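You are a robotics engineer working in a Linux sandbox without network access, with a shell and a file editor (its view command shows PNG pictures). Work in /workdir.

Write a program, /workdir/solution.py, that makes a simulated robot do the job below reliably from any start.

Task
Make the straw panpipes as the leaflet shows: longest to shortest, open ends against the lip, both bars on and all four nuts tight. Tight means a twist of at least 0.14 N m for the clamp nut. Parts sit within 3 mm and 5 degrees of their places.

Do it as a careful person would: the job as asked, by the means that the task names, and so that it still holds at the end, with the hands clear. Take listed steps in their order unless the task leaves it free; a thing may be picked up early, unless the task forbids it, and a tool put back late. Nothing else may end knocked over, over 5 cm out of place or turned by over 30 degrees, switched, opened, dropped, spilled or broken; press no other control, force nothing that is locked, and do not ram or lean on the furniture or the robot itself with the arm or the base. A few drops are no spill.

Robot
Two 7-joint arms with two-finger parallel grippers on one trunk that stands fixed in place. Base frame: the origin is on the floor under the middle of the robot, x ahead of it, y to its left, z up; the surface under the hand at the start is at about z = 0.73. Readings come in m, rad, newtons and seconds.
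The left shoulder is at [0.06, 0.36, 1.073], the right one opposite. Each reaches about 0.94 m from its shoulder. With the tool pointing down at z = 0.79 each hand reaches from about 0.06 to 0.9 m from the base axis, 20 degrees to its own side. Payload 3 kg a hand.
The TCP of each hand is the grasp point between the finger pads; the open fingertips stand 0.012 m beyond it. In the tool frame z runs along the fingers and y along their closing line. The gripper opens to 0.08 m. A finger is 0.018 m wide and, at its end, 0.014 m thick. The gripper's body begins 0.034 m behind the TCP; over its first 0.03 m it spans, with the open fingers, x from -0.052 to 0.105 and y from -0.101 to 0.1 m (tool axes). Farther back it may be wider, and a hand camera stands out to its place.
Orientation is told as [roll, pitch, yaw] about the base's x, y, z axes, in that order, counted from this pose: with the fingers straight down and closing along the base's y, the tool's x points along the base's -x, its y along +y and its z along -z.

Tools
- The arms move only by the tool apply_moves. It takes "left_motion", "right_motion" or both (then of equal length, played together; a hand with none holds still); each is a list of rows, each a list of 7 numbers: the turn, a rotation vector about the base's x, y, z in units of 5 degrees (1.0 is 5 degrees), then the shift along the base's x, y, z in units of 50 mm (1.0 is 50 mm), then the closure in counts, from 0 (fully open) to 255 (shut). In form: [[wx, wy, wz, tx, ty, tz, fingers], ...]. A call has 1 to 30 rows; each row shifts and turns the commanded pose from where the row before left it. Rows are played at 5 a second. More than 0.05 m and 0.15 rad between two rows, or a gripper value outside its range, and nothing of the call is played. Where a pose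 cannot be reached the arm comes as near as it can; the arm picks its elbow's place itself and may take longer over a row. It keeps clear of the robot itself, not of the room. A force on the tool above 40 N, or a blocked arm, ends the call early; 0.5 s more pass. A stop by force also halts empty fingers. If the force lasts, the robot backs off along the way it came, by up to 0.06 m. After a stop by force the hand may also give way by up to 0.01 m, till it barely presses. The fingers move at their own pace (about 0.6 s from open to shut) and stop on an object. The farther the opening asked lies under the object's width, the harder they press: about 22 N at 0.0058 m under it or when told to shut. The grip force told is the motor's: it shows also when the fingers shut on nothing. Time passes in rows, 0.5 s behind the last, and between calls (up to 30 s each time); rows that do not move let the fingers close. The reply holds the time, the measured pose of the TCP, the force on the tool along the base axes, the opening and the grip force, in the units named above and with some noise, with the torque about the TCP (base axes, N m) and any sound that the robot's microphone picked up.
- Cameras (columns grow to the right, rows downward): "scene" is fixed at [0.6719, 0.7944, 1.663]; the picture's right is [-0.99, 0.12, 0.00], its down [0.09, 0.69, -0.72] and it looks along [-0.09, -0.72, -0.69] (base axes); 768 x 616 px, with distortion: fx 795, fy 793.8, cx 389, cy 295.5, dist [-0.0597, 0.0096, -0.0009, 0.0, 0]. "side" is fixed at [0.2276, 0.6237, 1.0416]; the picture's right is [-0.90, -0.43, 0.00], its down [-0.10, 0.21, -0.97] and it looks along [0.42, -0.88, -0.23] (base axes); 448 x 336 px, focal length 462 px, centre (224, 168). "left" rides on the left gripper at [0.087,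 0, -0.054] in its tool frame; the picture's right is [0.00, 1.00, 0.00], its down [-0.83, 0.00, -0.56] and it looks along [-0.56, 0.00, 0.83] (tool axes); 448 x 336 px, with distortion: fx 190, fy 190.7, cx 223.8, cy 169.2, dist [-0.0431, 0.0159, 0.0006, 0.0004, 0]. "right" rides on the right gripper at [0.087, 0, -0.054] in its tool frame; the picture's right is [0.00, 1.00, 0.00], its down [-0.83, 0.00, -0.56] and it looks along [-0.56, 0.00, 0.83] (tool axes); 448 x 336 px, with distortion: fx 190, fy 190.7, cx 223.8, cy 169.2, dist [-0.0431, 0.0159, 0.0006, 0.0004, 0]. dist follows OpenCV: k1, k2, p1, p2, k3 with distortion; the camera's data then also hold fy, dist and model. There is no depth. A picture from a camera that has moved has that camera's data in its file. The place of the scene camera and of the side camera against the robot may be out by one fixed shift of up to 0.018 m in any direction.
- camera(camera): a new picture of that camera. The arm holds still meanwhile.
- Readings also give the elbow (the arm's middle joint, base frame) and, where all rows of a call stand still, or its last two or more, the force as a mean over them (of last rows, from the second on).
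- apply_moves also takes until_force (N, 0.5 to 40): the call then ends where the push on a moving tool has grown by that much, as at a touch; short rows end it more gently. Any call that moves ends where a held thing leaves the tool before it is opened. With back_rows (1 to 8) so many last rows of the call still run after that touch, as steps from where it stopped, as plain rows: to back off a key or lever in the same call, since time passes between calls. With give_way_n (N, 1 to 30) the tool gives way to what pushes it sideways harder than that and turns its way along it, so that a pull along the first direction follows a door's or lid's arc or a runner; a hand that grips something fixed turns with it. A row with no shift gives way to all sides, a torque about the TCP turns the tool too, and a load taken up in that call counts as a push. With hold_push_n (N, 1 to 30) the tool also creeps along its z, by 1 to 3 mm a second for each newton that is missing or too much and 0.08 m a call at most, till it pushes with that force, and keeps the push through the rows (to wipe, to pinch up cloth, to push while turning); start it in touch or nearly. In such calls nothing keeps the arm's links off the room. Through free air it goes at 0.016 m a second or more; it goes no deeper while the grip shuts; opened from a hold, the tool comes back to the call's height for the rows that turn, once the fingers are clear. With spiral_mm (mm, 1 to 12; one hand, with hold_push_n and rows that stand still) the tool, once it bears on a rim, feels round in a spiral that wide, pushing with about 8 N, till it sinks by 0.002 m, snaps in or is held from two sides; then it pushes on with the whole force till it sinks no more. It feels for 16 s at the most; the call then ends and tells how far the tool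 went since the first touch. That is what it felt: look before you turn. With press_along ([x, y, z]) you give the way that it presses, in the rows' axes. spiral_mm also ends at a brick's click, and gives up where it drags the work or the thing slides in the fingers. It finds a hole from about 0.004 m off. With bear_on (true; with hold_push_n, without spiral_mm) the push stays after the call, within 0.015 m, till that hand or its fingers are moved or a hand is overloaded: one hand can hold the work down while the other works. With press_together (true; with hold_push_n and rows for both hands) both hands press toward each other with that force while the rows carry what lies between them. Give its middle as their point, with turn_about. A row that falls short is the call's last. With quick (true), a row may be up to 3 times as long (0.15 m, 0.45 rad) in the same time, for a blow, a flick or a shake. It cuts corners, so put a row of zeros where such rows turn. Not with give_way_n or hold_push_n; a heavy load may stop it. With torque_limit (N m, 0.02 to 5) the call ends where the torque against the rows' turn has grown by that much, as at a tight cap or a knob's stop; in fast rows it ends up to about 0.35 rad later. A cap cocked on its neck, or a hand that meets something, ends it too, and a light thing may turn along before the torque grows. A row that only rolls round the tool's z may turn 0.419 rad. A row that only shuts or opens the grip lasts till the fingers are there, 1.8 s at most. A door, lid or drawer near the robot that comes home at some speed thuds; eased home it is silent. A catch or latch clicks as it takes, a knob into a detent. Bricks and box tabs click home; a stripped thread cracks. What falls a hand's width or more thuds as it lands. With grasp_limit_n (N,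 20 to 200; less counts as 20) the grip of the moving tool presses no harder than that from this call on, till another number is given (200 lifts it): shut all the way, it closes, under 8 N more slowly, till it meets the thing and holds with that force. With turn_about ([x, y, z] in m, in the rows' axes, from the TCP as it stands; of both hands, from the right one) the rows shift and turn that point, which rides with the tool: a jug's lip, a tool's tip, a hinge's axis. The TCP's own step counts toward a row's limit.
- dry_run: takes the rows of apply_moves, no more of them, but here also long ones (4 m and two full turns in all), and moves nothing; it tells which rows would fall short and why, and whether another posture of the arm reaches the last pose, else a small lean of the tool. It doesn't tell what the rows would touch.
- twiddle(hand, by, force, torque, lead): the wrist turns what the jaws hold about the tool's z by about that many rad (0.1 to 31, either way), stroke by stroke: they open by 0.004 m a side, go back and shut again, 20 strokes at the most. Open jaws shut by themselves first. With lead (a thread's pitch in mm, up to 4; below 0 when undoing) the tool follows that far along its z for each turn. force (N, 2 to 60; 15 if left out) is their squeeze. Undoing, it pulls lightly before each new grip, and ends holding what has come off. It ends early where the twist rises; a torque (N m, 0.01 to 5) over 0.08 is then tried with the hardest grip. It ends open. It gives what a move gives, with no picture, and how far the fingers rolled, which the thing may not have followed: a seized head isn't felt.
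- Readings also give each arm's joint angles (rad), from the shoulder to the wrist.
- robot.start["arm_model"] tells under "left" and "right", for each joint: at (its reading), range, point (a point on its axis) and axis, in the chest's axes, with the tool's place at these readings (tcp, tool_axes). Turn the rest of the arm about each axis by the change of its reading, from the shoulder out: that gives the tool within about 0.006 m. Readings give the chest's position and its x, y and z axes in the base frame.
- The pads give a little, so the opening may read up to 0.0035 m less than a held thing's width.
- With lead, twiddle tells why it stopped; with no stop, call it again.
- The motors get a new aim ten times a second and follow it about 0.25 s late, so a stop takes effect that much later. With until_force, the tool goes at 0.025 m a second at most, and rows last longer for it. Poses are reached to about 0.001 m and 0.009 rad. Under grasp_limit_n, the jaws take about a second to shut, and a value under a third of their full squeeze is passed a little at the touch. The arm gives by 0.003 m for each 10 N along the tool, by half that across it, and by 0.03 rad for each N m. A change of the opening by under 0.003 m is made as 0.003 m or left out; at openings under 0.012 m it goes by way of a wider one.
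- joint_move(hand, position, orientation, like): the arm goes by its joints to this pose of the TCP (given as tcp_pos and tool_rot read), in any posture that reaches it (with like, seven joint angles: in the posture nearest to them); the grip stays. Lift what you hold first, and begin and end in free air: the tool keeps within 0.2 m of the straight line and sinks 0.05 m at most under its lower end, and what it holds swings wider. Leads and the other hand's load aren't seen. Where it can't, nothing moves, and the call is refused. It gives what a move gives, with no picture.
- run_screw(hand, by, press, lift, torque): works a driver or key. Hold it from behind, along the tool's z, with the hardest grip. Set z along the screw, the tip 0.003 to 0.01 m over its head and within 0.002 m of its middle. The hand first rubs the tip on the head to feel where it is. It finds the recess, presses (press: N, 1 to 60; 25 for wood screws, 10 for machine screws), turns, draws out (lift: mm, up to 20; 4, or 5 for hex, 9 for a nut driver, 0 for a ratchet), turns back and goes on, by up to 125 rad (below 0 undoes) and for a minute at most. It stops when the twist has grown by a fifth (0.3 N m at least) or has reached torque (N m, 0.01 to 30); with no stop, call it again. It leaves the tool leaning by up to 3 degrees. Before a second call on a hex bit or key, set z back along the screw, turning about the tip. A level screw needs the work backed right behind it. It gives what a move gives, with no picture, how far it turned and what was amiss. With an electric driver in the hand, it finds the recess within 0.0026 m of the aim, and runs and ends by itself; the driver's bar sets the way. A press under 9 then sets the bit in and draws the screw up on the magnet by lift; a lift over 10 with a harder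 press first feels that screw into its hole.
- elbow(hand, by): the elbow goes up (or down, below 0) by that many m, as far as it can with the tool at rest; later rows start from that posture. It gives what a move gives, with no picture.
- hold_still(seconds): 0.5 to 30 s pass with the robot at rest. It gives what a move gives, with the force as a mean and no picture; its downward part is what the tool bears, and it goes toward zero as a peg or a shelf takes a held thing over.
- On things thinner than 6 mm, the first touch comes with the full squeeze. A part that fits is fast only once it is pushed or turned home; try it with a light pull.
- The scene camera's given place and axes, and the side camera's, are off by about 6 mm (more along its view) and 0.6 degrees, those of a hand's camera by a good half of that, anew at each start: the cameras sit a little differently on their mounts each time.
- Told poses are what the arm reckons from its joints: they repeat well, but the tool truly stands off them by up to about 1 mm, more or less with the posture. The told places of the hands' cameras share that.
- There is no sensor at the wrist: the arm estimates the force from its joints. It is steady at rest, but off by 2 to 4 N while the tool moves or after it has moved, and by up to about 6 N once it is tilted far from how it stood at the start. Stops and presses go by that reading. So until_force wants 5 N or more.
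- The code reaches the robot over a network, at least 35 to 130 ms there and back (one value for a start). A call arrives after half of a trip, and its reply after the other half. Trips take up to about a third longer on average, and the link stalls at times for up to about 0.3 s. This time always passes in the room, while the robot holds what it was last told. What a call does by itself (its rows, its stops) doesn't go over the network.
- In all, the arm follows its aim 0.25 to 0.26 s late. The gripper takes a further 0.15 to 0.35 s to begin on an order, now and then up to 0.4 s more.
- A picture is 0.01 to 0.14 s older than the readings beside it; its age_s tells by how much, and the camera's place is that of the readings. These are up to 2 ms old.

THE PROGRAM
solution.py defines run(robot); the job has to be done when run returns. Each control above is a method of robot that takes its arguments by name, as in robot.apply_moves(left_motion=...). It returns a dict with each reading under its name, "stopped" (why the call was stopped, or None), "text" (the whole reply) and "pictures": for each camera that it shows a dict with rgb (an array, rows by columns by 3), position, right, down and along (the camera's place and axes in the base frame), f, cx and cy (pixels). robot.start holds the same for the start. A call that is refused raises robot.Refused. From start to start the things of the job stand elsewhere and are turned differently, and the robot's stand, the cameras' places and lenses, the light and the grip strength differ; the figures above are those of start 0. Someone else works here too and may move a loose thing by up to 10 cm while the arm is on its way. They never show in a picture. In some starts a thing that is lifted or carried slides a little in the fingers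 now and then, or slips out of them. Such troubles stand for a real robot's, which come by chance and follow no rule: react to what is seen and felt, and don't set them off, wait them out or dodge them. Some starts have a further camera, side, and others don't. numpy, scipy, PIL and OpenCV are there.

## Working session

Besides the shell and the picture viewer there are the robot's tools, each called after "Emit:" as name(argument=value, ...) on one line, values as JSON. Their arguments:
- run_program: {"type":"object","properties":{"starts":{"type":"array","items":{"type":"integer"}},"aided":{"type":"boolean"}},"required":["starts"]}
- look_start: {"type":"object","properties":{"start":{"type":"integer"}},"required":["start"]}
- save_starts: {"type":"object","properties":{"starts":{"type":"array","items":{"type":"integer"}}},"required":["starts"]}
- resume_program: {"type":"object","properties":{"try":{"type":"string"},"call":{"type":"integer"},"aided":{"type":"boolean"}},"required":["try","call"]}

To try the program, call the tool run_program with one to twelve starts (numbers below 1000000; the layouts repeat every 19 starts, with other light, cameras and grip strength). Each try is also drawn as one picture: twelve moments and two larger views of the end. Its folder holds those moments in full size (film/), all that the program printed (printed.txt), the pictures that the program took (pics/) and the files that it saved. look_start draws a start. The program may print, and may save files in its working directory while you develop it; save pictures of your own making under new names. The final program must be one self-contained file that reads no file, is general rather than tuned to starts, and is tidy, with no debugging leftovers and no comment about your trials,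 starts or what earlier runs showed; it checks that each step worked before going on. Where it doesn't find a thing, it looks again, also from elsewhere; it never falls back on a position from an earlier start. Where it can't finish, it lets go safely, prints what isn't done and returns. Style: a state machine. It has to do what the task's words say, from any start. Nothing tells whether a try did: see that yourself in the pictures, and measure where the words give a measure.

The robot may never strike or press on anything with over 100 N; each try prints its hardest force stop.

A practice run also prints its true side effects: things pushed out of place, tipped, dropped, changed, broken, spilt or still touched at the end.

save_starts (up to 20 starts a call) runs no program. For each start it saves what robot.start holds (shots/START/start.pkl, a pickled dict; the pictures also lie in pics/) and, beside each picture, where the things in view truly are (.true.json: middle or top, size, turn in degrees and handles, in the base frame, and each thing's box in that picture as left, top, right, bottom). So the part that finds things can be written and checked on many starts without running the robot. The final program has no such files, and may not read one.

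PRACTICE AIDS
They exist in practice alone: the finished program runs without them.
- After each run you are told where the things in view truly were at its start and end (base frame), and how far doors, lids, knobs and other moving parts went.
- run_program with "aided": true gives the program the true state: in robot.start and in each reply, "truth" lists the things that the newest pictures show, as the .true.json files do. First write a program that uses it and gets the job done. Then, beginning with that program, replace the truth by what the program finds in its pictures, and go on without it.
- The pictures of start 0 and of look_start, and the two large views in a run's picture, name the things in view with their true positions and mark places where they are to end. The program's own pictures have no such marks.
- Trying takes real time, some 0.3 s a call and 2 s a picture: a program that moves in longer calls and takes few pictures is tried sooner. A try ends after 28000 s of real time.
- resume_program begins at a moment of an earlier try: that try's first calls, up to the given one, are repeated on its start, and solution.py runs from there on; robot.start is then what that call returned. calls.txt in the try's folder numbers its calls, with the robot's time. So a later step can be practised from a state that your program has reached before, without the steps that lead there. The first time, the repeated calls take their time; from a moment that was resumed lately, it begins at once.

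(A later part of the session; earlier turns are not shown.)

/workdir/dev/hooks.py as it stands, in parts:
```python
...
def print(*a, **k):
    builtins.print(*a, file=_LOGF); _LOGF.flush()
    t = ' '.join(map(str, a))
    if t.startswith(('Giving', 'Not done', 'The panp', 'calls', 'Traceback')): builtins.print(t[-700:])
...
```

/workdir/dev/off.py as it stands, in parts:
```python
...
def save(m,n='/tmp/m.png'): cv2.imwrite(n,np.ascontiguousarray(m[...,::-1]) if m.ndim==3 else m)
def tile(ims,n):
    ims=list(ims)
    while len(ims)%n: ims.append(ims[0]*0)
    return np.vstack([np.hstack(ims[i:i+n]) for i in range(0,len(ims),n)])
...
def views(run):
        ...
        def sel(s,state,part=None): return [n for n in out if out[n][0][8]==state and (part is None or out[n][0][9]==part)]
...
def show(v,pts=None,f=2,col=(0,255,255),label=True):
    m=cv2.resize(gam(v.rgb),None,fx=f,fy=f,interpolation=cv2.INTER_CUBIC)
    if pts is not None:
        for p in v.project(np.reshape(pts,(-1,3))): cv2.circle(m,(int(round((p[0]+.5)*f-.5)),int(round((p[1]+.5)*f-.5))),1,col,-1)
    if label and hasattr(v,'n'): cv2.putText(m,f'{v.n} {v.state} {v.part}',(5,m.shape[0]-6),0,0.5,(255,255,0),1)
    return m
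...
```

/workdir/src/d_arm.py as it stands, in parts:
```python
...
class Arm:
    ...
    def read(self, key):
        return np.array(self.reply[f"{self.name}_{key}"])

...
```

```bash
cd /workdir; sed -n 1,360p src/e_job.py
```

```text
# ---------------------------------------------------------------------------------------------- the job

Grasp = namedtuple("Grasp", "arm pose direct")  # direct: the same hand can take the part on to its place


class Job:
    """The state machine. Each state does one step and returns the next state, or None at the end."""

    TRIES = 8
    DRAW_IN = 0.04      # the frame is drawn so far from the leaflet, to make room for the hand
    STRAW_GRIP = 0.039  # from the open end
    FRAME_TURN = 1.2 * DEG  # the loose frame turns along with a nut only under a twist well over TIGHT
    BAR_GRIP = 0.068    # from the first hole, which thus stays in the camera's view
    # For the right arm: the place looked at on the frame, the distance, and the hand's pitch and yaw in degrees.
    CALIBRATION_VIEWS = [(0, 0, 0.26, 20, 0), (0, 0.15, 0.2, 0, -70), (0, 0.16, 0.17, 0, -20), (0, 0.13, 0.17, 0, 90),
                         (0, 0, 0.17, 10, 140), (0, -0.17, 0.17, 0, 90), (0, -0.16, 0.17, 0, 20), (0.05, 0, 0.17, 0, 0)]

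    def __init__(self, robot):
        self.arms = [Arm(robot, "right"), Arm(robot, "left")]
        self.arm = None                 # the arm at work; the other one is parked
        self.frame = self.first_place = self.home = None
        self.overviews = []
        self.tries = Counter()
        self.part = self.held = self.gap = None
        self.straws_laid, self.bars_on, self.bar_astray = 0, [], False
        self.turned = [None] * 4        # how far each stud's nut has been run down
        self.tight = [False] * 4
        self.put_aside = []             # the place of a nut that has just been set down

    def run(self):
        state = self.find_frame
        try:
            while state:
                try:
                    state = state()
                except Hitch as hitch:
                    print(f"{state.__name__}: {hitch}")
                    self.count(state.__name__ + " failed", self.part)
                    state = self.recover
        except GiveUp as reason:
            print(f"Giving up: {reason}.")
            for step in (self.recover, self.park):
                try:
                    step()
                except Hitch as hitch:
                    print(hitch)
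        self.report()

    def count(self, *what):
        """Counts a try at something, and returns how many went before it."""
        self.tries[what] += 1
        if self.tries[what] > self.TRIES:
            raise GiveUp(f"too many tries ({', '.join(map(str, what))})")
        return self.tries[what] - 1

    def report(self):
        missing = [f"{11 - self.straws_laid} straws"] if self.straws_laid < 11 else []
        missing += [f"the {name} bar" for name in BARS if name not in self.bars_on]
        missing += [f"the {name} nut" for name, tight in zip(STUD_NAMES, self.tight) if not tight]
        print("Not done: " + ", ".join(missing) + "." if missing else "The panpipes are finished.")

    # ------------------------------------------------------------------------------------------ moving about

    def room(self, pose):
        """How far the hand at a pose is from the leaflet, which leans back behind the frame's first place."""
        corners = local(self.first_place, pose[:3] + HAND_CORNERS @ tool_axes(*pose[3:]).T)
        before = LEAFLET_X + (corners[:, 2] + PLATE) * np.tan(LEAFLET_LEAN) - corners[:, 0]
        return np.maximum(before, np.abs(corners[:, 1]) - LEAFLET_HALF_WIDTH).min()

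    def can(self, arm, pose):
        return arm.reaches(pose) and self.room(pose) > 0.008

    def travel(self, goal, opening=None):
        """Up, across and down to a pose; the hand turns only where the leaflet is out of its sweep."""
        arm, goal = self.arm, self.arm.wound(goal)
        arm.rise()
        arm.opening = arm.opening if opening is None else opening
        way = [arm.pose, above(goal)]
        if self.first_place is not None and min(map(self.room, np.linspace(*way, 20))) < 0.008:
            for pose in list(way):
                back = max(local(self.first_place, pose[:3])[0] - LEAFLET_X + 0.085, 0)
                way.insert(-1, pose - np.r_[back * direction(self.first_place[3]), 0, 0])
        arm.go(*way[1:])
        if goal[2] < TRAVEL_Z:
            arm.creep(goal)

    def park(self):
        if self.arm:
            self.travel(np.array([0.42, 0.52 * self.arm.side, TABLE_Z + 0.25, 0, 0]), OPEN)

    def use(self, arm):
        """Makes an arm the one at work, with the other one out of its way and its camera calibrated."""
        if arm is not self.arm:
            self.park()
            self.arm = arm
        if not arm.calibrated and self.frame is not None:
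            self.calibrate_camera()

    def by_preference(self):
        return sorted(self.arms, key=lambda arm: arm is not self.arm)

    def nearest_arm(self, point):
        return min(self.arms, key=lambda arm: np.linalg.norm(point[:3] - arm.shoulder))

    def use_for(self, pose):
        """Goes on with the arm at work if it reaches a pose, else with the nearest one."""
        self.use(self.arm if self.arm.reaches(pose) else self.nearest_arm(pose))

    def toward_shoulder(self, rod):
        """The level direction across a straw or bar that leads to the working arm's side of it."""
        across = direction(rod[3] + np.pi / 2)
        return across if (self.arm.shoulder - rod[:3]) @ across > 0 else -across

    def bare_table(self, x=0.0, y=0.0):
        """A place on the table before the rest of the bars, within reach of both hands."""
        return place(self.home, [-0.2 + x, 0.08 + y, -PLATE])

    def pick(self, plan, opening, width, squeeze):
        """Grips a part and lifts it. Returns the pose in which it was gripped."""
        self.use(plan.arm)
        arm, pose = plan.arm, plan.pose
        self.travel(raised(pose, 0.015), opening)
        if not arm.feel(pose) and arm.tcp[2] > pose[2] + 0.004:
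            raise Hitch("something is in the way of the fingers")
        gripped = arm.now
        arm.grip(SHUT, grasp_limit_n=squeeze)
        found = arm.read("grip_width")
        if not width - 0.0035 < found < width + 0.0015:
            arm.grip(opening)
            raise Hitch(f"the fingers closed to {1000 * found:.0f} mm")
        arm.rise()
        return gripped

    def put_down(self, pose, opening):
        """Lowers what the hand holds till it is at a pose or touches, and lets go of it."""
        self.travel(above(pose))
        self.arm.feel(self.arm.wound(pose))
        self.arm.grip(opening)
        self.held, self.overviews = None, []

    # ------------------------------------------------------------------------------------------ looking

    def view_of(self, target, distance):
        """A view of a place by the arm that gets closest to it."""
        def stand(arm):
            poses = [arm.pose_to_see(target, distance, pitch * DEG, arm.heading(target) / 2) for pitch in (20, 10, 0)]
            return next((pose for pose in poses if arm.reaches(pose)), poses[-1])

        self.use(next((arm for arm in self.by_preference() if arm.reaches(stand(arm))),
                      self.nearest_arm(target)))
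        self.travel(self.arm.within_reach(stand(self.arm)), OPEN)
        return self.arm.look()

    def search(self, spot, places):
        """Yields what spot(view) finds: in the overviews at hand, and then in new ones of the given places."""
        for view in reversed(self.overviews):
            yield from spot(view)
        self.overviews = self.overviews[-1:] if self.straws_laid < 11 else []
        for x, y in places + [(0.05, 0.0), (-0.17, -0.18), (-0.17, 0.18), (0.1, -0.48), (0.1, 0.48), (0.2, 0.0)]:
            self.overviews.append(self.view_of(place(self.first_place, [x, y, 0]), 0.32))
            yield from spot(self.overviews[-1])

    def off_the_print(self, points):
        """Which points lie neither on the leaflet, nor on the labels, nor on the straws that are laid."""
        first, here = local(self.first_place, points), local(self.frame, points)
        leaflet = (first[..., 0] > LEAFLET_X) & (np.abs(first[..., 1]) < LEAFLET_HALF_WIDTH + 0.2 * first[..., 0] - 0.04)
        taken = leaflet | ((np.abs(here[..., 0]) < 0.014) & (np.abs(here[..., 1]) < 0.135))
        for y, length in zip(SLOT_Y[:self.straws_laid], STRAW_LENGTHS):
            taken |= (np.abs(here[..., 1] - y) < 0.011) & (here[..., 0] > 0) & (here[..., 0] < LIP_X + length + 0.005)
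        return ~taken

    def track_frame(self, view):
        """Takes the frame's pose from the labels in a view, if they are where they should be."""
        found = locate_frame(view, self.frame)
        if found:
            self.frame = found[0]
        return found is not None

    def over_frame(self, back=0.0, height=0.0):
        return np.r_[place(self.frame, [0.11 - back, 0, 0.145 + height]), 10 * DEG, self.frame[3]]

    def hover(self, seat):
        """Brings the held straw or bar over seat(), with the frame's pose taken afresh. Returns the view there."""
        for again in (False, True):
            if again:
                self.look_at_frame()
            self.travel(above(pose_to_bring(*self.held, seat())))
            view = self.arm.look()
            if self.track_frame(view):
                break
        return view

    def look_at_frame(self):
        """Takes a view of the whole frame and finds it there, searching farther off if it has moved."""
        arm = self.arm
        for back, height in ((0, 0), (0.06, 0.1)):
            self.travel(arm.within_reach(self.over_frame(back, height)), None if arm.holds_something else OPEN)
            view = arm.look()
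            for reach, turn in ((0.025, 8 * DEG), (0.15, 30 * DEG)):
                pose, count = match_labels(view, self.frame, reach, turn)
                found = locate_frame(view, pose, loose=True) if count > 3.5 else None
                if found:
                    self.frame = found[0]
                    if height == 0:
                        return view
                    break
        raise Hitch("the frame is not where it was")

    def calibrate_camera(self):
        """Finds how the working arm's camera sits on its mount, from the letters as seen from several sides."""
        arm, sightings, woods = self.arm, [], []
        mirror = -arm.side
        for x, y, distance, pitch, yaw in self.CALIBRATION_VIEWS:
            target = place(self.frame, [x, mirror * y, 0])
            pose = arm.within_reach(arm.pose_to_see(target, distance, pitch * DEG, self.frame[3] + mirror * yaw * DEG))
            if not self.can(arm, pose):
                continue
            self.travel(pose, OPEN)
            view = arm.look()
            found = locate_frame(view, self.frame, 0.02)
            if found:
                sightings.append((view, *found[1:]))
                corners = place(self.frame, grid(span(0.004, 0.001), [-0.148, -0.143, 0.143, 0.148]))
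                woods += list(view.at(view.hsv, corners[view.sees(corners)])[:, 1]) if view.sees(corners).any() else []
        if len(sightings) < 3:
            raise Hitch(f"the {arm.name} camera sees too few letters")
        correction, frame, scatter = calibrate(sightings, self.frame)
        if scatter > 0.8:
            raise Hitch(f"the views of the {arm.name} camera do not agree")
        arm.correction, arm.calibrated, self.frame = correction, True, frame
        arm.wood = float(np.clip(np.median(woods), 0.5, 0.68)) if woods else arm.wood

    # ------------------------------------------------------------------------------------------ states: the frame

    def find_frame(self):
        for arm in self.arms[::-1]:
            self.use(arm)
        for x, y in ((0.65, -0.2), (0.65, 0.15), (0.5, -0.45), (0.45, 0.0)):
            guess = np.array([x, y, TABLE_Z + PLATE, 0.0])
            pose, count = match_labels(self.view_of(guess[:3], 0.33), guess, 0.25, 40 * DEG)
            if count > 5:
                self.frame = self.first_place = pose
                self.use(self.nearest_arm(pose))
                self.first_place = self.frame.copy()
                self.home = np.r_[place(self.frame, [-self.DRAW_IN, 0, 0]), self.frame[3]]
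                return self.inspect
        raise GiveUp("the frame is nowhere to be seen")

    def inspect(self):
        """Looks at the frame and chooses the first step that is not done."""
        self.use_for(self.over_frame())
        view = self.look_at_frame()
        if not self.bars_on and not self.bar_astray:
            for number in range(11):
                self.straws_laid, self.part = number, number
                self.gap = gap_to_lip(view, self.frame, number)
                if self.gap is None:
                    too_far = number == 0 and local(self.home, self.frame[:3])[0] > 0.008
                    return self.draw_frame_in if too_far and self.tries["draw in",] < 3 else self.fetch_straw
                if abs(self.gap) > 0.0015 + 0.0002 * self.tries["seat", number]:
                    return self.seat_straw
            self.straws_laid = 11
        for name in BARS:
            if name not in self.bars_on:
                self.part = name
                if not bar_is_on(view, self.frame, name):
                    return self.fetch_bar
                self.bars_on.append(name)
                self.bar_astray = False
        middle = STUDS.mean(0)
        drift = np.linalg.norm((place(self.frame, middle) - place(self.home, middle))[:2])
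        if (drift > 0.008 or abs(wrap(self.frame[3] - self.home[3])) > 2.5 * DEG) and self.tries["square",] < self.TRIES:
            return self.square_frame
        for stud in range(4):
            self.part = stud
            if self.turned[stud] is None:
                return self.fetch_nut
            if not self.tight[stud]:
                return self.run_nut_down
        return self.finish

    def recover(self):
        """After a hitch: puts what the hand still holds on the bare table and gets the hand clear."""
        arm = self.arm
        if arm.holds_something and self.held is not None:
            self.put_down(np.r_[self.bare_table() + 0.017 * UP, 0, self.home[3] + 70 * DEG], 0.035)
        elif arm.opening == SHUT:
            arm.grip(float(arm.read("grip_width")) + 0.006)
        self.held, self.overviews = None, []
        arm.rise()
        return self.find_frame if self.home is None else self.inspect

    def draw_frame_in(self):
        """Hooks the open fingers behind the front rail and draws the frame away from the leaflet."""
        self.count("draw in")
        hook = np.r_[place(self.frame, [0.05, 0.012, 0.0145]), 0, self.frame[3]]
        way = np.r_[(local(self.home, self.frame[:3])[0] + 0.0035) * direction(self.frame[3]), 0, 0]
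        self.use_for(hook)
        self.travel(hook, OPEN)
        hook = self.arm.wound(hook)
        self.arm.push(hook - way, step=0.004, until_force=15)
        self.arm.push(hook - 0.92 * way, settle=0)
        self.frame[:3] -= 0.92 * way[:3]
        return self.inspect

    def square_frame(self):
        """Takes the frame by its front bar and slides it back to its working place."""
        self.count("square")
        handle = STUDS[list(BARS["white"])].mean(0) + (BAR_Z + 0.005) * UP
        here, there = (np.r_[place(pose, handle), 0, pose[3] + 90 * DEG] for pose in (self.frame, self.home))
        there[2] = here[2]
        self.use(self.nearest_arm(here))
        self.travel(here, 0.026)
        self.arm.grip(SHUT, grasp_limit_n=200)
        self.arm.push(*np.linspace(self.arm.wound(here), self.arm.wound(there), 9)[1:], step=0.005, until_force=15)
        self.arm.grip(0.026)
        self.frame = np.r_[self.home[:2], self.frame[2], self.home[3]]
        return self.inspect

    def finish(self):
        self.park()
        return None

    # ------------------------------------------------------------------------------------------ states: straws

    def straw_release(self, number):
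        """Where a straw is let go: just over its notches and a little short of the lip."""
        return seat_of_straw(self.frame, number) + np.r_[0.005 * direction(self.frame[3]) + 0.0115 * UP, 0, 0]

    def plan_straw(self, straw, number, grip):
        """The hand and pose to take a straw with; it leans no more than its reach calls for."""
        plans = []
        for lean in np.array([0, -5, -10, -15]) * DEG:
            pitch = np.clip(lean - straw[4], -15 * DEG, 25 * DEG)
            pose = np.r_[point_on(straw, grip) + (tip_drop(pitch + straw[4]) - 0.004) * UP, pitch, straw[3]]
            release = pose_to_bring(straw, pose, self.straw_release(number))
            for arm in self.by_preference():
                if self.can(arm, pose):
                    plans.append(Grasp(arm, arm.wound(pose), self.can(arm, release) and abs(release[3]) < 17 * DEG))
        return max(plans, key=lambda plan: plan.direct, default=None)

    def fetch_straw(self):
        number = self.part
        grip = min(self.STRAW_GRIP + 0.014 * (self.count("straw", number) // 2), STRAW_LENGTHS[number] - 0.02)

        def spot(view):
            rough = spot_straw(view, number, self.off_the_print)
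            return [] if rough is None else [rough]

        for rough in self.search(spot, [(0.02, -0.3), (0.02, 0.31)]):
            straw, plan = self.close_look_at_straw(rough, number, grip)
            if plan:
                break
        else:
            raise Hitch(f"the {NOTES[number]} straw is nowhere within reach")
        self.pick(plan, 0.026, 2 * STRAW_RADIUS, 20)
        self.held = (straw, plan.pose)
        return self.lay_straw if plan.direct else self.set_straw_aside
```

```bash
cd /workdir; sed -n 360,720p src/e_job.py
```

```text
        return self.lay_straw if plan.direct else self.set_straw_aside

    def close_look_at_straw(self, rough, number, grip):
        """Measures a straw from beside and from over it; gives its pose and how to take it."""
        plan = self.plan_straw(rough, number, grip)
        if plan is None:
            return None, None
        self.use(plan.arm)
        shift = 0.075 * self.toward_shoulder(rough) + 0.16 * UP
        self.travel(self.arm.within_reach(plan.pose + np.r_[shift, 0, 0]), OPEN)
        beside = self.arm.look()
        rough = spot_straw(beside, number, self.off_the_print)
        plan = None if rough is None else self.plan_straw(rough, number, grip)
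        if plan is None:
            return None, None
        self.use(plan.arm)
        self.travel(raised(plan.pose, 0.066), 0.05)
        straw = measure_straw([beside, self.arm.look()], rough, number)
        return straw, None if straw is None else self.plan_straw(straw, number, grip)

    def set_straw_aside(self):
        """Lays the straw level on the bare table, where either hand can take it afresh."""
        goal = np.r_[self.bare_table(-0.085) + (STRAW_RADIUS + 0.001) * UP, self.home[3] - 55 * DEG, 0.0]
        pose = pose_to_bring(*self.held, goal)
        pose[3] = np.clip(pose[3], -15 * DEG, 25 * DEG)
        pose[2] = max(pose[2], TABLE_Z + 0.002 + tip_drop(pose[3]))
        self.put_down(pose, 0.02)
        return self.fetch_straw

    def lay_straw(self):
        arm, number = self.arm, self.part
        view = self.hover(lambda: self.straw_release(number))
        now = arm.now
        expected = carried(*self.held, now)
        straw = measure_held_straw(view, expected, number) if arm.holds_something else None
        if straw is None:
            raise Hitch("the straw is not in the fingers as it was")
        straw[3] = expected[3]
        straw[4] = straw[4] if abs(straw[4]) > 2 * DEG else 0.0
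        release = pose_to_bring(straw, now, self.straw_release(number))
        release[2] = max(release[2], self.frame[2] + STRAW_Z + STRAW_RADIUS + 0.0015 + tip_drop(release[3]))
        self.held = (straw, now)
        if abs(release[3]) > 19 * DEG or not self.can(arm, release):
            return self.set_straw_aside
        arm.go(above(release), settle=0)
        arm.creep(release)
        arm.grip(0.017)
        self.held, self.gap = None, 0.006
        return self.seat_straw

    def seat_straw(self):
        """Presses the shut fingertips on the straw and strokes it up to the lip, or back off the lip's top."""
        number = self.part
        deeper = 0.0005 * min(self.count("seat", number), 3)
        top = place(self.frame, [LIP_X + 0.043, SLOT_Y[number], STRAW_Z + STRAW_RADIUS])
        touches = [np.r_[top + tip_drop(pitch) * UP, pitch, self.frame[3]] for pitch in np.array([0, -5, -10, -15]) * DEG]
        self.use_for(touches[-1])
        arm = self.arm
        touch = arm.wound(next((pose for pose in touches if arm.reaches(pose)), touches[-1]))
        way = np.r_[(np.clip(self.gap, -0.01, 0.02) + np.copysign(0.003, self.gap)) * direction(self.frame[3]), 0, 0]
        if np.linalg.norm(arm.tcp - touch[:3]) > 0.02:
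            self.travel(raised(touch, 0.006), SHUT)
        else:
            arm.creep(raised(touch, 0.006))
            arm.grip(SHUT)
        pressed = raised(touch, -0.0023 - deeper)
        arm.push(pressed, pressed, pressed - way, step=0.002)
        return self.inspect

    # ------------------------------------------------------------------------------------------ states: bars

    def plan_bar(self, bar):
        pose = np.r_[point_on(bar, self.BAR_GRIP) + 0.004 * UP, np.clip(-bar[4], -12 * DEG, 12 * DEG), bar[3]]
        release = pose_to_bring(bar, pose, seat_of_bar(self.frame, self.part))
        plans = [Grasp(arm, arm.wound(pose), self.can(arm, release)) for arm in self.by_preference()
                 if self.can(arm, pose)]
        return max(plans, key=lambda plan: plan.direct, default=None)

    def fetch_bar(self):
        name = self.part
        self.count("bar", name)
        self.overviews = []

        def spot(view):
            rough = spot_bar(view, name, lambda points: local(self.first_place, points)[..., 0] < LEAFLET_X)
            if rough is None:
                return []
            return [rough, np.r_[point_on(rough, hole_distance(name)), rough[3] - np.pi, 0.0]]

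        for rough in self.search(spot, [(-0.1, 0.0)]):
            plan = self.plan_bar(rough)
            if plan is None:
                continue
            self.use(plan.arm)
            views = []
            for aside, height in ((0.06, 0.09), (0.0, 0.065)):
                shift = aside * self.toward_shoulder(rough) - 0.025 * direction(rough[3]) + height * UP
                self.travel(self.arm.within_reach(plan.pose + np.r_[shift, 0, 0]), OPEN)
                views.append(self.arm.look())
            bar = measure_bar(views, rough)
            plan = None if bar is None else self.plan_bar(bar)
            if plan:
                break
        else:
            raise Hitch(f"the {name} bar is nowhere within reach")
        self.pick(plan, 0.029, BAR_WIDTH, 200)
        self.held, self.bar_astray = (bar, plan.pose), True
        on_frame = local(self.frame, point_on(bar, np.array([0.0, hole_distance(name)])))[:, 0].max() > 0.01
        return self.lay_bar if plan.direct and (self.bars_on or not on_frame) else self.set_bar_aside

    def set_bar_aside(self):
        """Lays the bar on the bare table, so that the straws can be checked before it is taken afresh."""
        yaw = self.home[3] + 90 * DEG
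        goal = np.r_[self.bare_table() - 0.2 * direction(yaw) + (BAR_HEIGHT + 0.001) * UP, yaw, 0.0]
        pose = pose_to_bring(*self.held, goal)
        pose[3] = np.clip(pose[3], -15 * DEG, 25 * DEG)
        pose[2] = max(pose[2], TABLE_Z + 0.002 + tip_drop(pose[3]))
        self.put_down(pose, 0.026)
        self.bar_astray = False
        return self.inspect

    def check_held_bar(self, view):
        """Takes the bar's place in the fingers from a new view, and returns the bar's pose."""
        now = self.arm.now
        bar = measure_held_bar(view, carried(*self.held, now)) if self.arm.holds_something else None
        if bar is None:
            raise Hitch("the bar is not in the fingers as it was")
        self.held = (bar, now)
        return bar

    def lay_bar(self):
        """Brings the holes over the studs and lowers the bar; lets go only once it is seen to be down on both."""
        arm, name = self.arm, self.part
        for swing in np.array([0, 0.4, -0.4, 0.8, -0.8]) * DEG:
            self.check_held_bar(self.hover(lambda: seat_of_bar(self.frame, name)))
            seat = seat_of_bar(self.frame, name)
            release = raised(pose_to_bring(*self.held, seat + [0, 0, 0, swing, 0]), 0.001)
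            if abs(release[3]) > 15 * DEG:
                break
            release[2] = max(release[2], seat[2] - BAR_HEIGHT + 0.0015 + tip_drop(release[3]))
            arm.home_in(raised(release, 0.026))
            arm.feel(release)
            bar = self.check_held_bar(arm.look())
            if (point_on(bar, np.array([0.0, hole_distance(name)]))[:, 2] < seat[2] + 0.012).all():
                arm.grip(0.025)
                self.held = None
                return self.inspect
        return self.set_bar_aside

    # ------------------------------------------------------------------------------------------ states: nuts

    def nut_grip(self, middle, pitch, yaw):
        """The pose that has a nut between the pads, with the fingertips just over what it lies on."""
        depth = (tip_drop(pitch) + 0.002 - NUT_STAND) / np.cos(pitch)
        return np.r_[middle - depth * tool_axes(pitch, yaw)[:, 2], pitch, yaw]

    def nut_on_stud(self, stud):
        return place(self.frame, STUDS[stud] + NUT_Z * UP)

    def upright_grip(self, arm, middle, pitch):
        """A grip on a nut from the side of the arm's shoulder, or None."""
        poses = [self.nut_grip(middle, pitch, arm.heading(middle) + swing * DEG) for swing in (0, 15, -15, 30, -30)]
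        return next((pose for pose in poses if self.can(arm, pose)), None)

    def plan_nut(self, nut, stud):
        """The hand and pose to take a nut with. One on its rim is gripped across its round, to be tipped."""
        plans = []
        if nut_tilt(nut) > 55 * DEG:
            for lean in np.array([0, 5, 10, 15, 20, 25, 30, 35]) * DEG:
                for quarter in range(4):
                    yaw = bearing(nut_axis(nut)) + quarter * np.pi / 2
                    for arm in self.by_preference():
                        pitch = lean if np.cos(yaw - arm.heading(nut)) < 0 else -lean
                        pose = self.nut_grip(nut[:3], pitch, yaw)
                        if pitch > -17 * DEG and self.can(arm, pose):
                            plans.append((quarter % 2, Grasp(arm, arm.wound(pose), False)))
            return min(plans, key=lambda plan: plan[0], default=(None, None))[1]
        for pitch in np.array([0, -5, -10, -15, -20]) * DEG:
            for arm in self.by_preference():
                pose = self.upright_grip(arm, nut[:3], pitch)
                if pose is not None:
                    onward = self.upright_grip(arm, self.nut_on_stud(stud), pitch) is not None
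                    plans.append(Grasp(arm, pose, onward and nut_tilt(nut) < 5 * DEG and pitch > -17 * DEG))
        return max(plans, key=lambda plan: plan.direct, default=None)

    def free_for_nuts(self, points):
        allowed = self.off_the_print(points) & (np.abs(local(self.first_place, points)[..., 1]) < 0.52)
        for stud, turned in enumerate(self.turned):
            if turned is not None:
                allowed &= np.linalg.norm((points - self.nut_on_stud(stud))[..., :2], axis=-1) > 0.04
        return allowed

    def fetch_nut(self):
        stud = self.part
        self.count("nut", stud)
        side = np.sign(STUDS[stud, 1])

        def spot(view):
            return sorted(spot_nuts(view, self.free_for_nuts), key=lambda point: point[0])

        candidates, self.put_aside, self.overviews = self.put_aside, [], []
        for rough in chain(candidates, self.search(spot, [(0.14, 0.29 * side), (0.14, -0.29 * side)])):
            nut = self.close_look_at_nut(rough)
            plan = None if nut is None else self.plan_nut(nut, stud)
            if plan:
                break
        else:
            raise Hitch("no loose nut is within reach")
        if self.has_caught(nut, stud):
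            self.turned[stud] = 0.0
            return self.inspect
        pose = raised(plan.pose, 0.002 if 5 * DEG < nut_tilt(nut) < 55 * DEG else 0)
        across_faces = abs(nut_axis(nut) @ tool_axes(*pose[3:])[:, 1]) > 0.7
        gripped = self.pick(plan._replace(pose=pose), 0.034, KNOB + 0.004 if across_faces else 0.0215, 200)
        offset = (nut[:3] - gripped[:3]) @ tool_axes(*pose[3:]) * [1, 0, 1]
        self.held = (offset, nut_tilt(nut) > 55 * DEG and not across_faces)
        return self.start_nut if plan.direct else self.set_nut_aside

    def close_look_at_nut(self, rough):
        views = []
        self.use(next((arm for arm in self.by_preference() if np.linalg.norm((rough - arm.shoulder)[:2]) < 0.8),
                      self.nearest_arm(rough)))
        arm = self.arm
        for swing in (35, -35):
            poses = [arm.pose_to_see(rough, distance, pitch * DEG, arm.heading(rough) + swing * DEG)
                     for distance, pitch in ((0.14, 0), (0.17, -10), (0.21, -10), (0.26, -10))]
            self.travel(next((pose for pose in poses if self.can(arm, pose)), arm.within_reach(poses[-1])), OPEN)
            views.append(arm.look())
        return measure_nut(views, rough)

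    def has_caught(self, nut, stud):
        off = nut[:3] - self.nut_on_stud(stud)
        return np.linalg.norm(off[:2]) < 0.003 and off[2] < 0.002 and nut_tilt(nut) < 5 * DEG

    def set_nut_aside(self):
        """Sets the nut on the bare table; one that stood on its rim is tipped so far that it falls on its face."""
        arm, (offset, tip_over) = self.arm, self.held
        spot = self.bare_table(0.0, 0.05 * (self.count("nut aside", self.part) % 3 - 1))
        pitch, height = arm.pose[3], NUT_STAND + 0.002
        if tip_over:
            pitch, height = (pitch + 50 * DEG if pitch < 5 * DEG else pitch - 50 * DEG), 0.0145
        turn = tool_axes(pitch, self.home[3])
        pose = np.r_[spot + height * UP - turn @ offset, pitch, self.home[3]]
        lowest = min((HAND_CORNERS @ turn.T)[:, 2].min() - 0.003, -tip_drop(pitch) - 0.0015)
        pose[2] = max(pose[2], TABLE_Z - lowest)
        self.put_down(pose, 0.034)
        self.put_aside = [spot + NUT_STAND * UP]
        return self.fetch_nut

    def start_nut(self):
        """Sets the nut over its stud, feeling round for the hole if it stays on top."""
        arm, stud, offset = self.arm, self.part, self.held[0]
        pitch = arm.pose[3]
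        view = self.look_at_frame()
        if not arm.holds_something:
            raise Hitch("the nut is not in the fingers")
        shift = measure_held_nut(view, offset, pitch)
        pose = self.upright_grip(arm, self.nut_on_stud(stud), pitch)
        if pose is None or shift is None:
            arm.go(np.r_[arm.pose[:3], pitch, arm.pose[4]])
            return self.set_nut_aside
        pose[:3] = self.nut_on_stud(stud) - tool_axes(*pose[3:]) @ (offset + shift) - 0.0007 * UP
        self.travel(raised(pose, 0.009))
        for hop in ((0, 0), (1, 0), (-1, 0), (0, 1), (0, -1), (1, 1), (-1, 1), (1, -1), (-1, -1), (2, 0), (-2, 0)):
            down = pose + np.r_[spin(pose[4]) @ [*hop, 0] * 0.0016, 0, 0]
            arm.go(raised(arm.pose, max(down[2] + 0.009 - arm.pose[2], 0)), raised(down, 0.009), step=0.005)
            arm.push(down, step=0.002)
            if arm.tcp[2] < down[2] + 0.0025:
                self.held = None
                arm.grip(0.03)
                return self.run_nut_down
        return self.set_nut_aside

    def see_nut_on_stud(self, stud):
        """Measures the nut between the open fingers from two sides."""
        arm, views = self.arm, []
        for swing in (-35, 35):
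            arm.go(np.r_[arm.pose[:4], arm.heading(arm.pose) + swing * DEG], step=0.005)
            views.append(arm.look())
        guess = np.r_[self.nut_on_stud(stud) - THREAD_PITCH * (self.turned[stud] or 0) / (2 * np.pi) * UP, 0, 0]
        nut, share = fit_outline(views, nut_outline, guess, [0.002, 0.002, 0.002, 0.1, 0.1], (6, 3, 1.5))
        if share < 0.5 or not self.has_caught(nut, stud):
            self.turned[stud] = None
            raise Hitch("the nut has not caught the thread")
        self.turned[stud] = self.turned[stud] or 0.0
        return nut

    def go_round_nut(self, stud):
        """Brings the open fingers round a nut on its stud. Returns the first and the last yaw of a stroke."""
        middle = self.nut_on_stud(stud)
        middle[2] = self.frame[2] + BAR_Z + 0.005
        for pitch in np.array([0, 0, -8, -12, -16]) * DEG:
            for arm in self.by_preference():
                centre = np.r_[middle + tip_drop(pitch) * UP, pitch, 0.0]
                for mean, half in ((arm.middle_yaw(middle), 2.5), (arm.heading(middle), 0.75)):
                    if all(self.can(arm, centre + [0, 0, 0, 0, yaw]) for yaw in mean + span(half, half / 8)):
                        if arm is not self.arm or np.linalg.norm(arm.tcp - centre[:3]) > 0.01:
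                            self.use(arm)
                            self.look_at_frame()
                            centre[:2] = self.nut_on_stud(stud)[:2]
                            self.travel(above(centre) + [0, 0, 0, 0, arm.heading(middle)], 0.03)
                        arm.creep(np.r_[centre[:4], arm.pose[4]])
                        centre[:2] = self.see_nut_on_stud(stud)[:2]
                        return centre, mean + half, mean - half
        raise GiveUp(f"the {STUD_NAMES[stud]} stud is out of reach")

    def run_nut_down(self):
        """Turns the nut in long strokes till it is a little short of the bar."""
        stud = self.part
        self.count("run down", stud)
        centre, first, last = self.go_round_nut(stud)
        arm = self.arm
        arm.opening = 0.028
        arm.go(np.r_[centre[:4], arm.pose[4]], step=0.005)
        while self.turned[stud] < FREE_TURN - 0.1:
            stroke = min(first - last, FREE_TURN - self.turned[stud])
            arm.turn(first - arm.pose[4])
            self.grip_nut()
            self.turned[stud] += stroke
            arm.turn(-stroke)
            arm.grip(0.028)
        nut = self.see_nut_on_stud(stud)
        if nut[2] > self.nut_on_stud(stud)[2] - 0.0035:
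            self.turned[stud] = None
            raise Hitch("the nut has not gone down its stud")
        arm.go(np.r_[nut[:2], centre[2:4], arm.pose[4]], step=0.005)
        return self.tighten_nut

    def grip_nut(self):
        self.arm.grip(SHUT, grasp_limit_n=200)
        if not 0.018 < self.arm.read("grip_width") < 0.0235:
            raise Hitch("the nut is not between the fingers")

    def tighten_nut(self):
        """Twists the nut in small steps, bearing down on it, till the frame turns along or the twist is ample."""
        arm, stud = self.arm, self.part
        heading, rest = arm.heading(arm.pose), arm.pose.copy()
        arm.go(np.r_[rest[:4], heading + 0.75], step=0.005)
        idle = np.median([arm.twist(-0.1) for _ in range(7)])
        for _ in range(8):
            arm.go(np.r_[rest[:4], heading + 0.75], step=0.005)
            self.grip_nut()
            arm.push(raised(arm.pose, -0.0025), step=0.002)
            before, turned, twists = frame_yaw(arm.look(), self.frame), 0.0, [0.0, 0.0]
            while arm.pose[4] > heading - 0.7 and turned < self.FRAME_TURN and min(twists[-2:]) < 2 * TIGHT:
                twists.append(arm.twist(-0.05 if max(twists[-5:]) > 0.09 else -0.11) - idle)
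                turned = before - frame_yaw(arm.look(), self.frame)
            arm.grip(0.028)
            stud_place = place(self.frame, STUDS[stud])
            self.frame = np.r_[stud_place - spin(self.frame[3] - turned) @ STUDS[stud], self.frame[3] - turned]
            if min(twists[-2:]) >= 2 * TIGHT or (turned >= self.FRAME_TURN and max(twists) > TIGHT):
                print(f"The {STUD_NAMES[stud]} nut is tight: {max(twists):.2f} N m.")
                self.tight[stud] = True
            if self.tight[stud] or turned >= self.FRAME_TURN:
                return self.inspect
        raise Hitch("the nut does not come tight")


def run(robot):
    Job(robot).run()
```

```bash
cd /workdir; cat dev/hooks.py dev/build.py dev/off.py dev/sum.py dev/tt.py dev/sub.py
```

```text
# ======== DEV HOOKS (not part of the final program) ========
import pickle, time, traceback, os
np.set_printoptions(precision=4, suppress=True, linewidth=200)
DEV = dict(calls=0, views=[], truth=None, snaps={}, t=0, moves=[], state=None)
import builtins
_LOGF = open('log.txt', 'w')
def print(*a, **k):
    builtins.print(*a, file=_LOGF); _LOGF.flush()
    t = ' '.join(map(str, a))
    if t.startswith(('Giving', 'Not done', 'The panp', 'calls', 'Traceback')): builtins.print(t[-700:])
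class _Robot:
    def __init__(s, r): s.r = r; s.start = r.start; s.Refused = r.Refused
    def __getattr__(s, k):
        f = getattr(s.r, k)
        def call(**a):
            o = f(**a); DEV['calls'] += 1
            if 't' in o: DEV['t'] = o['t']
            if o.get('truth'): DEV['truth'] = o['truth']
            j = DEV.get('job')
            if j and j.arm and k != 'camera':
                n = j.arm.name; DEV['moves'].append((DEV['calls'], DEV['state'], n, j.arm.pose.copy(), j.arm.opening, {q: o.get(n + '_' + q) for q in ('tcp_pos', 'tool_rot', 'contact_force', 'torque', 'grip_width', 'joint angles')}, o.get('stopped'), np.array(a.get(n + '_motion', [[0] * 7])).sum(0), o.get('truth')))
            if o.get('stopped'): print('   STOP', DEV['calls'], o['stopped'][:110])
            for l in o['text'].split('\n'):
                if 'sound' in l or 'heard' in l: print('   SOUND', DEV['calls'], l[:150])
            return o
        return call
_look = Arm.look
def look(s):
    pic = s.robot.camera(camera=s.name)["pictures"][s.name]
    a = (dict(pic), s.tcp, float(s.read("grip_width")), s.correction.copy(), s.wood)
    v = View(*a); v.n = DEV['calls']
    b = dict(pic); b.pop('rgb'); DEV['views'].append((DEV['calls'], s.name, b, *a[1:], DEV['job'].frame if DEV['job'].frame is None else DEV['job'].frame.copy(), DEV['state'], DEV['job'].part, DEV['truth'], s.reply.get(s.name + '_torque'), s.reply.get(s.name + '_contact_force')))
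    return v
Arm.look = look
def _fmt(o):
    if isinstance(o, np.ndarray): return str(np.round(o * 1000, 1).tolist())
    if isinstance(o, (tuple, list)): return '(' + ' '.join(_fmt(x) for x in o) + ')'
    if isinstance(o, (float, np.floating)): return '%.1f' % (o * 1000)
    return str(o)
def _logged(name):
    f = globals()[name]
    def g(*a, **k):
        o = f(*a, **k); print('    ', DEV['calls'], name, _fmt(o)[:150]); return o
    globals()[name] = g
for _n in LOG: _logged(_n)
_see = Job.see_nut_on_stud
def _see2(s, stud):
    o = _see(s, stud); print('    ', DEV['calls'], 'nut on stud, off', _fmt(o[:3] - s.nut_on_stud(stud)), _fmt(o[3:]), 'turned', s.turned[stud]); return o
Job.see_nut_on_stud = _see2
def _state(name):
    f = getattr(Job, name)
    def g(s):
        DEV['state'] = name
        d = {k: v for k, v in s.__dict__.items() if k not in ('arms', 'arm', 'overviews', 'find_frame')}
        DEV['snaps'][DEV['calls']] = pickle.dumps((name, d, [{k: v for k, v in a.__dict__.items() if k not in ('robot', 'reply')} for a in s.arms], s.arm and s.arm.name))
        print('[%d t=%.0f] %s %s %s' % (DEV['calls'], DEV['t'], name, s.part, s.arm and s.arm.name), _fmt(s.frame) if name in ('fetch_straw', 'fetch_bar', 'fetch_nut', 'finish', 'square_frame') else '')
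        if name in STOP_AT and (STOP_AT[name] is None or STOP_AT[name] == s.part): return None
        return f(s)
    g.__name__ = name; setattr(Job, name, g)
for _n in 'find_frame inspect recover draw_frame_in square_frame finish fetch_straw set_straw_aside lay_straw seat_straw fetch_bar set_bar_aside lay_bar fetch_nut set_nut_aside start_nut check_nut run_nut_down tighten_nut'.split():
    if hasattr(Job, _n): _state(_n)
def run(robot):
    r = _Robot(robot)
    try:
        if RESUME:
            name, d, arms, cur = pickle.loads(pickle.load(open(RESUME[0], 'rb'))[RESUME[1]])
            DEV['calls'] = RESUME[1]
            st = dict(pickle.load(open('/workdir/shots/0/start.pkl', 'rb'))); st.update(r.hold_still(seconds=0.5)); r.start = st
            j = Job(r); j.__dict__.update(d)
            for a, x in zip(j.arms, arms):
                a.__dict__.update(x)
                if a.name == cur: j.arm = a
            j.find_frame = getattr(j, name)
        else: j = Job(r)
        DEV['job'] = j
        j.__dict__.setdefault('put_aside', [])
        j.run()
    except Exception: traceback.print_exc(); print(traceback.format_exc())
    finally:
        pickle.dump(DEV['views'], open('views.pkl', 'wb')); pickle.dump(DEV['snaps'], open('snaps.pkl', 'wb')); pickle.dump(DEV['moves'], open('moves.pkl', 'wb'))
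        print('calls', DEV['calls'], 't', DEV['t'], 'cpu %.0f' % time.process_time())
"""build.py final | build.py [stop=state[:part]] [resume=RUN:CALL] [log=a,b]"""
import sys,glob
src=''.join(open(f).read() for f in sorted(glob.glob('/workdir/src/*.py')))
if sys.argv[1:]!=['final']:
    o=dict(a.split('=') for a in sys.argv[1:]); stop={}
    for s in filter(None,o.get('stop','').split(',')):
        n,_,p=s.partition(':'); stop[n]=None if not p else (int(p) if p.isdigit() else p)
    res=None
    if 'resume' in o:
        r,c=o['resume'].split(':'); res=(glob.glob(f'/workdir/runs/{r}*')[0]+'/snaps.pkl',int(c))
    log=o.get('log','calibrate,measure_straw,measure_held_straw,measure_bar,measure_held_bar,measure_nut').split(',')
    src+=f'\n\nSTOP_AT={stop!r}\nRESUME={res!r}\nLOG={[l for l in log if l]!r}\n'+open('/workdir/dev/hooks.py').read()
compile(src,'solution.py','exec'); open('/workdir/solution.py','w').write(src); print(len(src.split('\n')),'lines')
import pickle,glob,numpy as np,cv2,sys,time
for f in sorted(glob.glob('/workdir/src/[a-c]_*.py')): exec(open(f).read())
np.set_printoptions(precision=4,suppress=True,linewidth=170)
C1=np.load('/workdir/dev/c1.npy')
def load(run,name,corr=C1[:6]):
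    P=pickle.load(open(glob.glob(f'/workdir/runs/{run}*/{name}')[0],'rb'))
    if isinstance(P,tuple): P=P[0]
    return [View(p,st[h+'_tcp_pos'],st[h+'_grip_width'],corr,0.65) for h,p,st in P]
def gam(m,g=0.7): return (255*(np.clip(m,0,255)/255.)**g).astype(np.uint8)
def save(m,n='/tmp/m.png'): cv2.imwrite(n,np.ascontiguousarray(m[...,::-1]) if m.ndim==3 else m)
def tile(ims,n):
    ims=list(ims)
    while len(ims)%n: ims.append(ims[0]*0)
    return np.vstack([np.hstack(ims[i:i+n]) for i in range(0,len(ims),n)])
PAL={'red':(255,0,0),'orange':(255,140,0),'yellow':(255,255,0),'green':(0,255,0),'blue':(0,120,255),'purple':(170,0,255),'pink':(255,150,200)}
def likes(v):
    m=np.zeros_like(v.rgb)
    for c in COLOURS: m+=v.likeness(c)[...,None]*PAL[c]
    m[v.free<0.5]=gam(v.rgb)[v.free<0.5]*0.7+30
    return np.clip(m,0,255).astype(np.uint8)
def startview(n,h):
    s=pickle.load(open(f'/workdir/shots/{n}/start.pkl','rb'))
    return View(s['pictures'][h],s[h+'_tcp_pos'],0.08,np.zeros(6),0.6)
def views(run):
    d=glob.glob(f'/workdir/runs/{run}*')[0]
    R=pickle.load(open(d+'/views.pkl','rb'))
    F=sorted((f for f in glob.glob(d+'/pics/*.png') if '/000_' not in f),key=lambda f:int(f.split('/')[-1].split('_')[0]))
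    out={}
    for i,r in enumerate(R):
        out[r[0]]=(r,F[len(F)-len(R)+i] if len(F)>=len(R) else None)
    class L:
        keys=list(out)
        def info(s,n): return out[n][0][1],out[n][0][8],out[n][0][9]
        def sel(s,state,part=None): return [n for n in out if out[n][0][8]==state and (part is None or out[n][0][9]==part)]
        def __getitem__(s,n):
            r,f=out[n]; p=dict(r[2])
            p['rgb']=cv2.imdecode(p.pop('png'),1) if 'png' in p else cv2.imread(f)[...,::-1]
            v=View(p,*r[3:7]); v.frame,v.state,v.part,v.truth,v.torque,v.force=r[7:13]; v.n=n; v.arm=r[1]; v.opening=r[4]
            return v
    return L()
def show(v,pts=None,f=2,col=(0,255,255),label=True):
    m=cv2.resize(gam(v.rgb),None,fx=f,fy=f,interpolation=cv2.INTER_CUBIC)
    if pts is not None:
        for p in v.project(np.reshape(pts,(-1,3))): cv2.circle(m,(int(round((p[0]+.5)*f-.5)),int(round((p[1]+.5)*f-.5))),1,col,-1)
    if label and hasattr(v,'n'): cv2.putText(m,f'{v.n} {v.state} {v.part}',(5,m.shape[0]-6),0,0.5,(255,255,0),1)
    return m
import os
if os.path.exists('/tmp/m.png'): os.remove('/tmp/m.png')
def crop(v,p,pts=None,r=30,f=5):
    c=v.project(p).round().astype(int); m=show(v,pts,f,label=False); m=np.pad(m,((r*f,r*f),(r*f,r*f),(0,0)))
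    return m[c[1]*f:(c[1]+2*r)*f,c[0]*f:(c[0]+2*r)*f]
def moves(run): return pickle.load(open(glob.glob(f'/workdir/runs/{run}*/moves.pkl')[0],'rb'))
def pmoves(run,a,b):
    for c,st,n,p,o,r,stp,rows,tr in moves(run):
        if a<=c<=b: print(c,st,n[0],p.round(3),'err',((r['tcp_pos']-p[:3])*1000).round(1),(wrap(np.array(r['tool_rot'])-[0,p[3],p[4]])*1000).round(),'F',np.round(r['contact_force'],1),'Tz %.2f w %.1f'%(r['torque'][2],r['grip_width']*1000),'STOP' if stp else '')
import sys,glob,re
for d in sorted(glob.glob(f'/workdir/runs/{sys.argv[1]}*')):
    print('==',d.split('/')[-1]); L=open(d+'/log.txt').read().split('\n'); last='';n={}
    for l in L:
        m=re.match(r'\[(\d+) t=(\d+)\] (\w+) (\S+) (\w+)',l)
        if m: last=f'{m[1]} {m[3]} {m[4]} {m[5][0]}'; n[m[3]]=n.get(m[3],0)+1; continue
        if l.startswith('    ') or not l: continue
        if 'STOP' in l and 'as much as was asked' in l: n['touch']=n.get('touch',0)+1; continue
        if 'is tight' in l: n.setdefault('Nm',[]).append(l.split()[-3]); continue
        print('  ',last,'|',l.strip()[:int(sys.argv[2]) if len(sys.argv)>2 else 110])
    print('  ',{k:v for k,v in n.items() if k not in('inspect','find_frame','finish','recover')})
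import json,glob,sys
def things(n):
    T={}
    for f in glob.glob(f'/workdir/shots/{n}/pics/*.true.json'):
        for t in json.load(open(f))['things']:
            T[(t['name'],tuple(t['centre']))]=t
    return list(T.values())
if __name__=='__main__':
  for l in range(19):
    for n in (l,l+19):
        T=things(n); f=[t for t in T if 'frame' in t['name']][0]
        print(n,f['centre'][:2],f['yaw'],[(t['centre'],t['tilt']) for t in T if 'nut' in t['name']])
def sub(f,a,b,n=1):
    s=open(f).read(); assert s.count(a)>=1,(f,a); assert n==0 or s.count(a)==n,(f,a,s.count(a)); open(f,'w').write(s.replace(a,b))
def between(f,a,b,new):
    "replace from the start of a up to (not including) b"
    s=open(f).read(); assert s.count(a)==1,(a,s.count(a)); i=s.index(a); j=s.index(b,i+len(a)) if b else len(s); open(f,'w').write(s[:i]+new+s[j:])
A,B,D,E=['/workdir/src/'+x for x in ('a_base.py','b_parts.py','d_arm.py','e_job.py')]
```

```bash
cd /workdir; grep -n "fetch_nut" runs/027_start22/log.txt | head -5; sed -n '/fetch_nut/,$p' runs/027_start22/log.txt | head -50 | cut -c1-200
cat > /tmp/a.py <<'E'
exec(open('/workdir/dev/off.py').read())
V=views('027_start22')
ks=V.sel('fetch_nut'); print(ks[:20])
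save(tile([show(V[k],f=2) for k in ks[:4]],2))
E
python3 /tmp/a.py
```

```text
120:[309 t=473] fetch_nut 0 right [591.7, -220.2, 736.1, 2.7]
124:fetch_nut: something is in the way of the fingers
127:[325 t=496] fetch_nut 0 right [591.7, -220.1, 736.1, 3.1]
131:fetch_nut: something is in the way of the fingers
134:[341 t=520] fetch_nut 0 right [591.4, -220.3, 736.1, 2.8]
[309 t=473] fetch_nut 0 right [591.7, -220.2, 736.1, 2.7]
     311 spot_nuts ([710.1, 0.7, 743.0] [780.1, 146.7, 743.0])
     318 measure_nut [707.8, 0.6, 744.8, -40.8, 26.8]
   STOP 322 stopped in row 3 (right hand): the force on the tool changed by as much as was asked; the commanded pose now l
fetch_nut: something is in the way of the fingers
[322 t=493] recover 0 right 
[323 t=494] inspect 0 right 
[325 t=496] fetch_nut 0 right [591.7, -220.1, 736.1, 3.1]
     327 spot_nuts ([709.4, 1.1, 743.0] [781.4, 147.1, 743.0])
     334 measure_nut [708.6, 1.0, 744.9, -40.3, 17.4]
   STOP 338 stopped in row 3 (right hand): the force on the tool changed by as much as was asked; the commanded pose now l
fetch_nut: something is in the way of the fingers
[338 t=516] recover 0 right 
[339 t=517] inspect 0 right 
[341 t=520] fetch_nut 0 right [591.4, -220.3, 736.1, 2.8]
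     343 spot_nuts ([711.1, 1.4, 743.0] [781.1, 147.4, 743.0])
     350 measure_nut [709.3, 1.5, 744.4, -27.8, 30.8]
   STOP 354 stopped in row 4 (right hand): the force on the tool changed by as much as was asked; the commanded pose now l
fetch_nut: something is in the way of the fingers
[354 t=539] recover 0 right 
[355 t=541] inspect 0 right 
[357 t=543] fetch_nut 0 right [591.6, -220.0, 736.1, 3.1]
     359 spot_nuts ([710.4, 2.3, 743.0] [782.4, 148.3, 743.0])
     366 measure_nut [710.1, 2.1, 744.5, -28.0, 30.2]
   STOP 370 stopped in row 4 (right hand): the force on the tool changed by as much as was asked; the commanded pose now l
fetch_nut: something is in the way of the fingers
[370 t=562] recover 0 right 
[371 t=564] inspect 0 right 
[373 t=566] fetch_nut 0 right [591.7, -220.4, 736.1, 2.1]
     375 spot_nuts ([713.1, 2.5, 743.0] [785.1, 150.5, 743.0])
     382 measure_nut [710.9, 2.8, 744.7, -38.8, 29.5]
   STOP 386 stopped in row 4 (right hand): the force on the tool changed by as much as was asked; the commanded pose now l
fetch_nut: something is in the way of the fingers
[386 t=586] recover 0 right 
[387 t=587] inspect 0 right 
[389 t=589] fetch_nut 0 right [591.6, -220.4, 736.1, 3.2]
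     391 spot_nuts ([714.2, 3.1, 743.0] [784.2, 151.1, 743.0])
     398 measure_nut [711.5, 3.3, 744.6, -31.6, 40.0]
   STOP 402 stopped in row 4 (right hand): the force on the tool changed by as much as was asked; the commanded pose now l
fetch_nut: something is in the way of the fingers
[402 t=609] recover 0 right 
[403 t=610] inspect 0 right 
[405 t=613] fetch_nut 0 right [591.5, -220.2, 736.1, 2.2]
     407 spot_nuts ([714.5, 4.1, 743.0] [786.5, 152.1, 743.0])
     414 measure_nut [712.3, 3.9, 744.7, -26.3, 28.1]
   STOP 418 stopped in row 4 (right hand): the force on the tool changed by as much as was asked; the commanded pose now l
fetch_nut: something is in the way of the fingers
[418 t=633] recover 0 right 
[419 t=634] inspect 0 right 
[421 t=636] fetch_nut 0 right [591.6, -220.2, 736.1, 3.2]
[311, 314, 318, 327, 330, 334, 343, 346, 350, 359, 362, 366, 375, 378, 382, 391, 394, 398, 407, 410]
```

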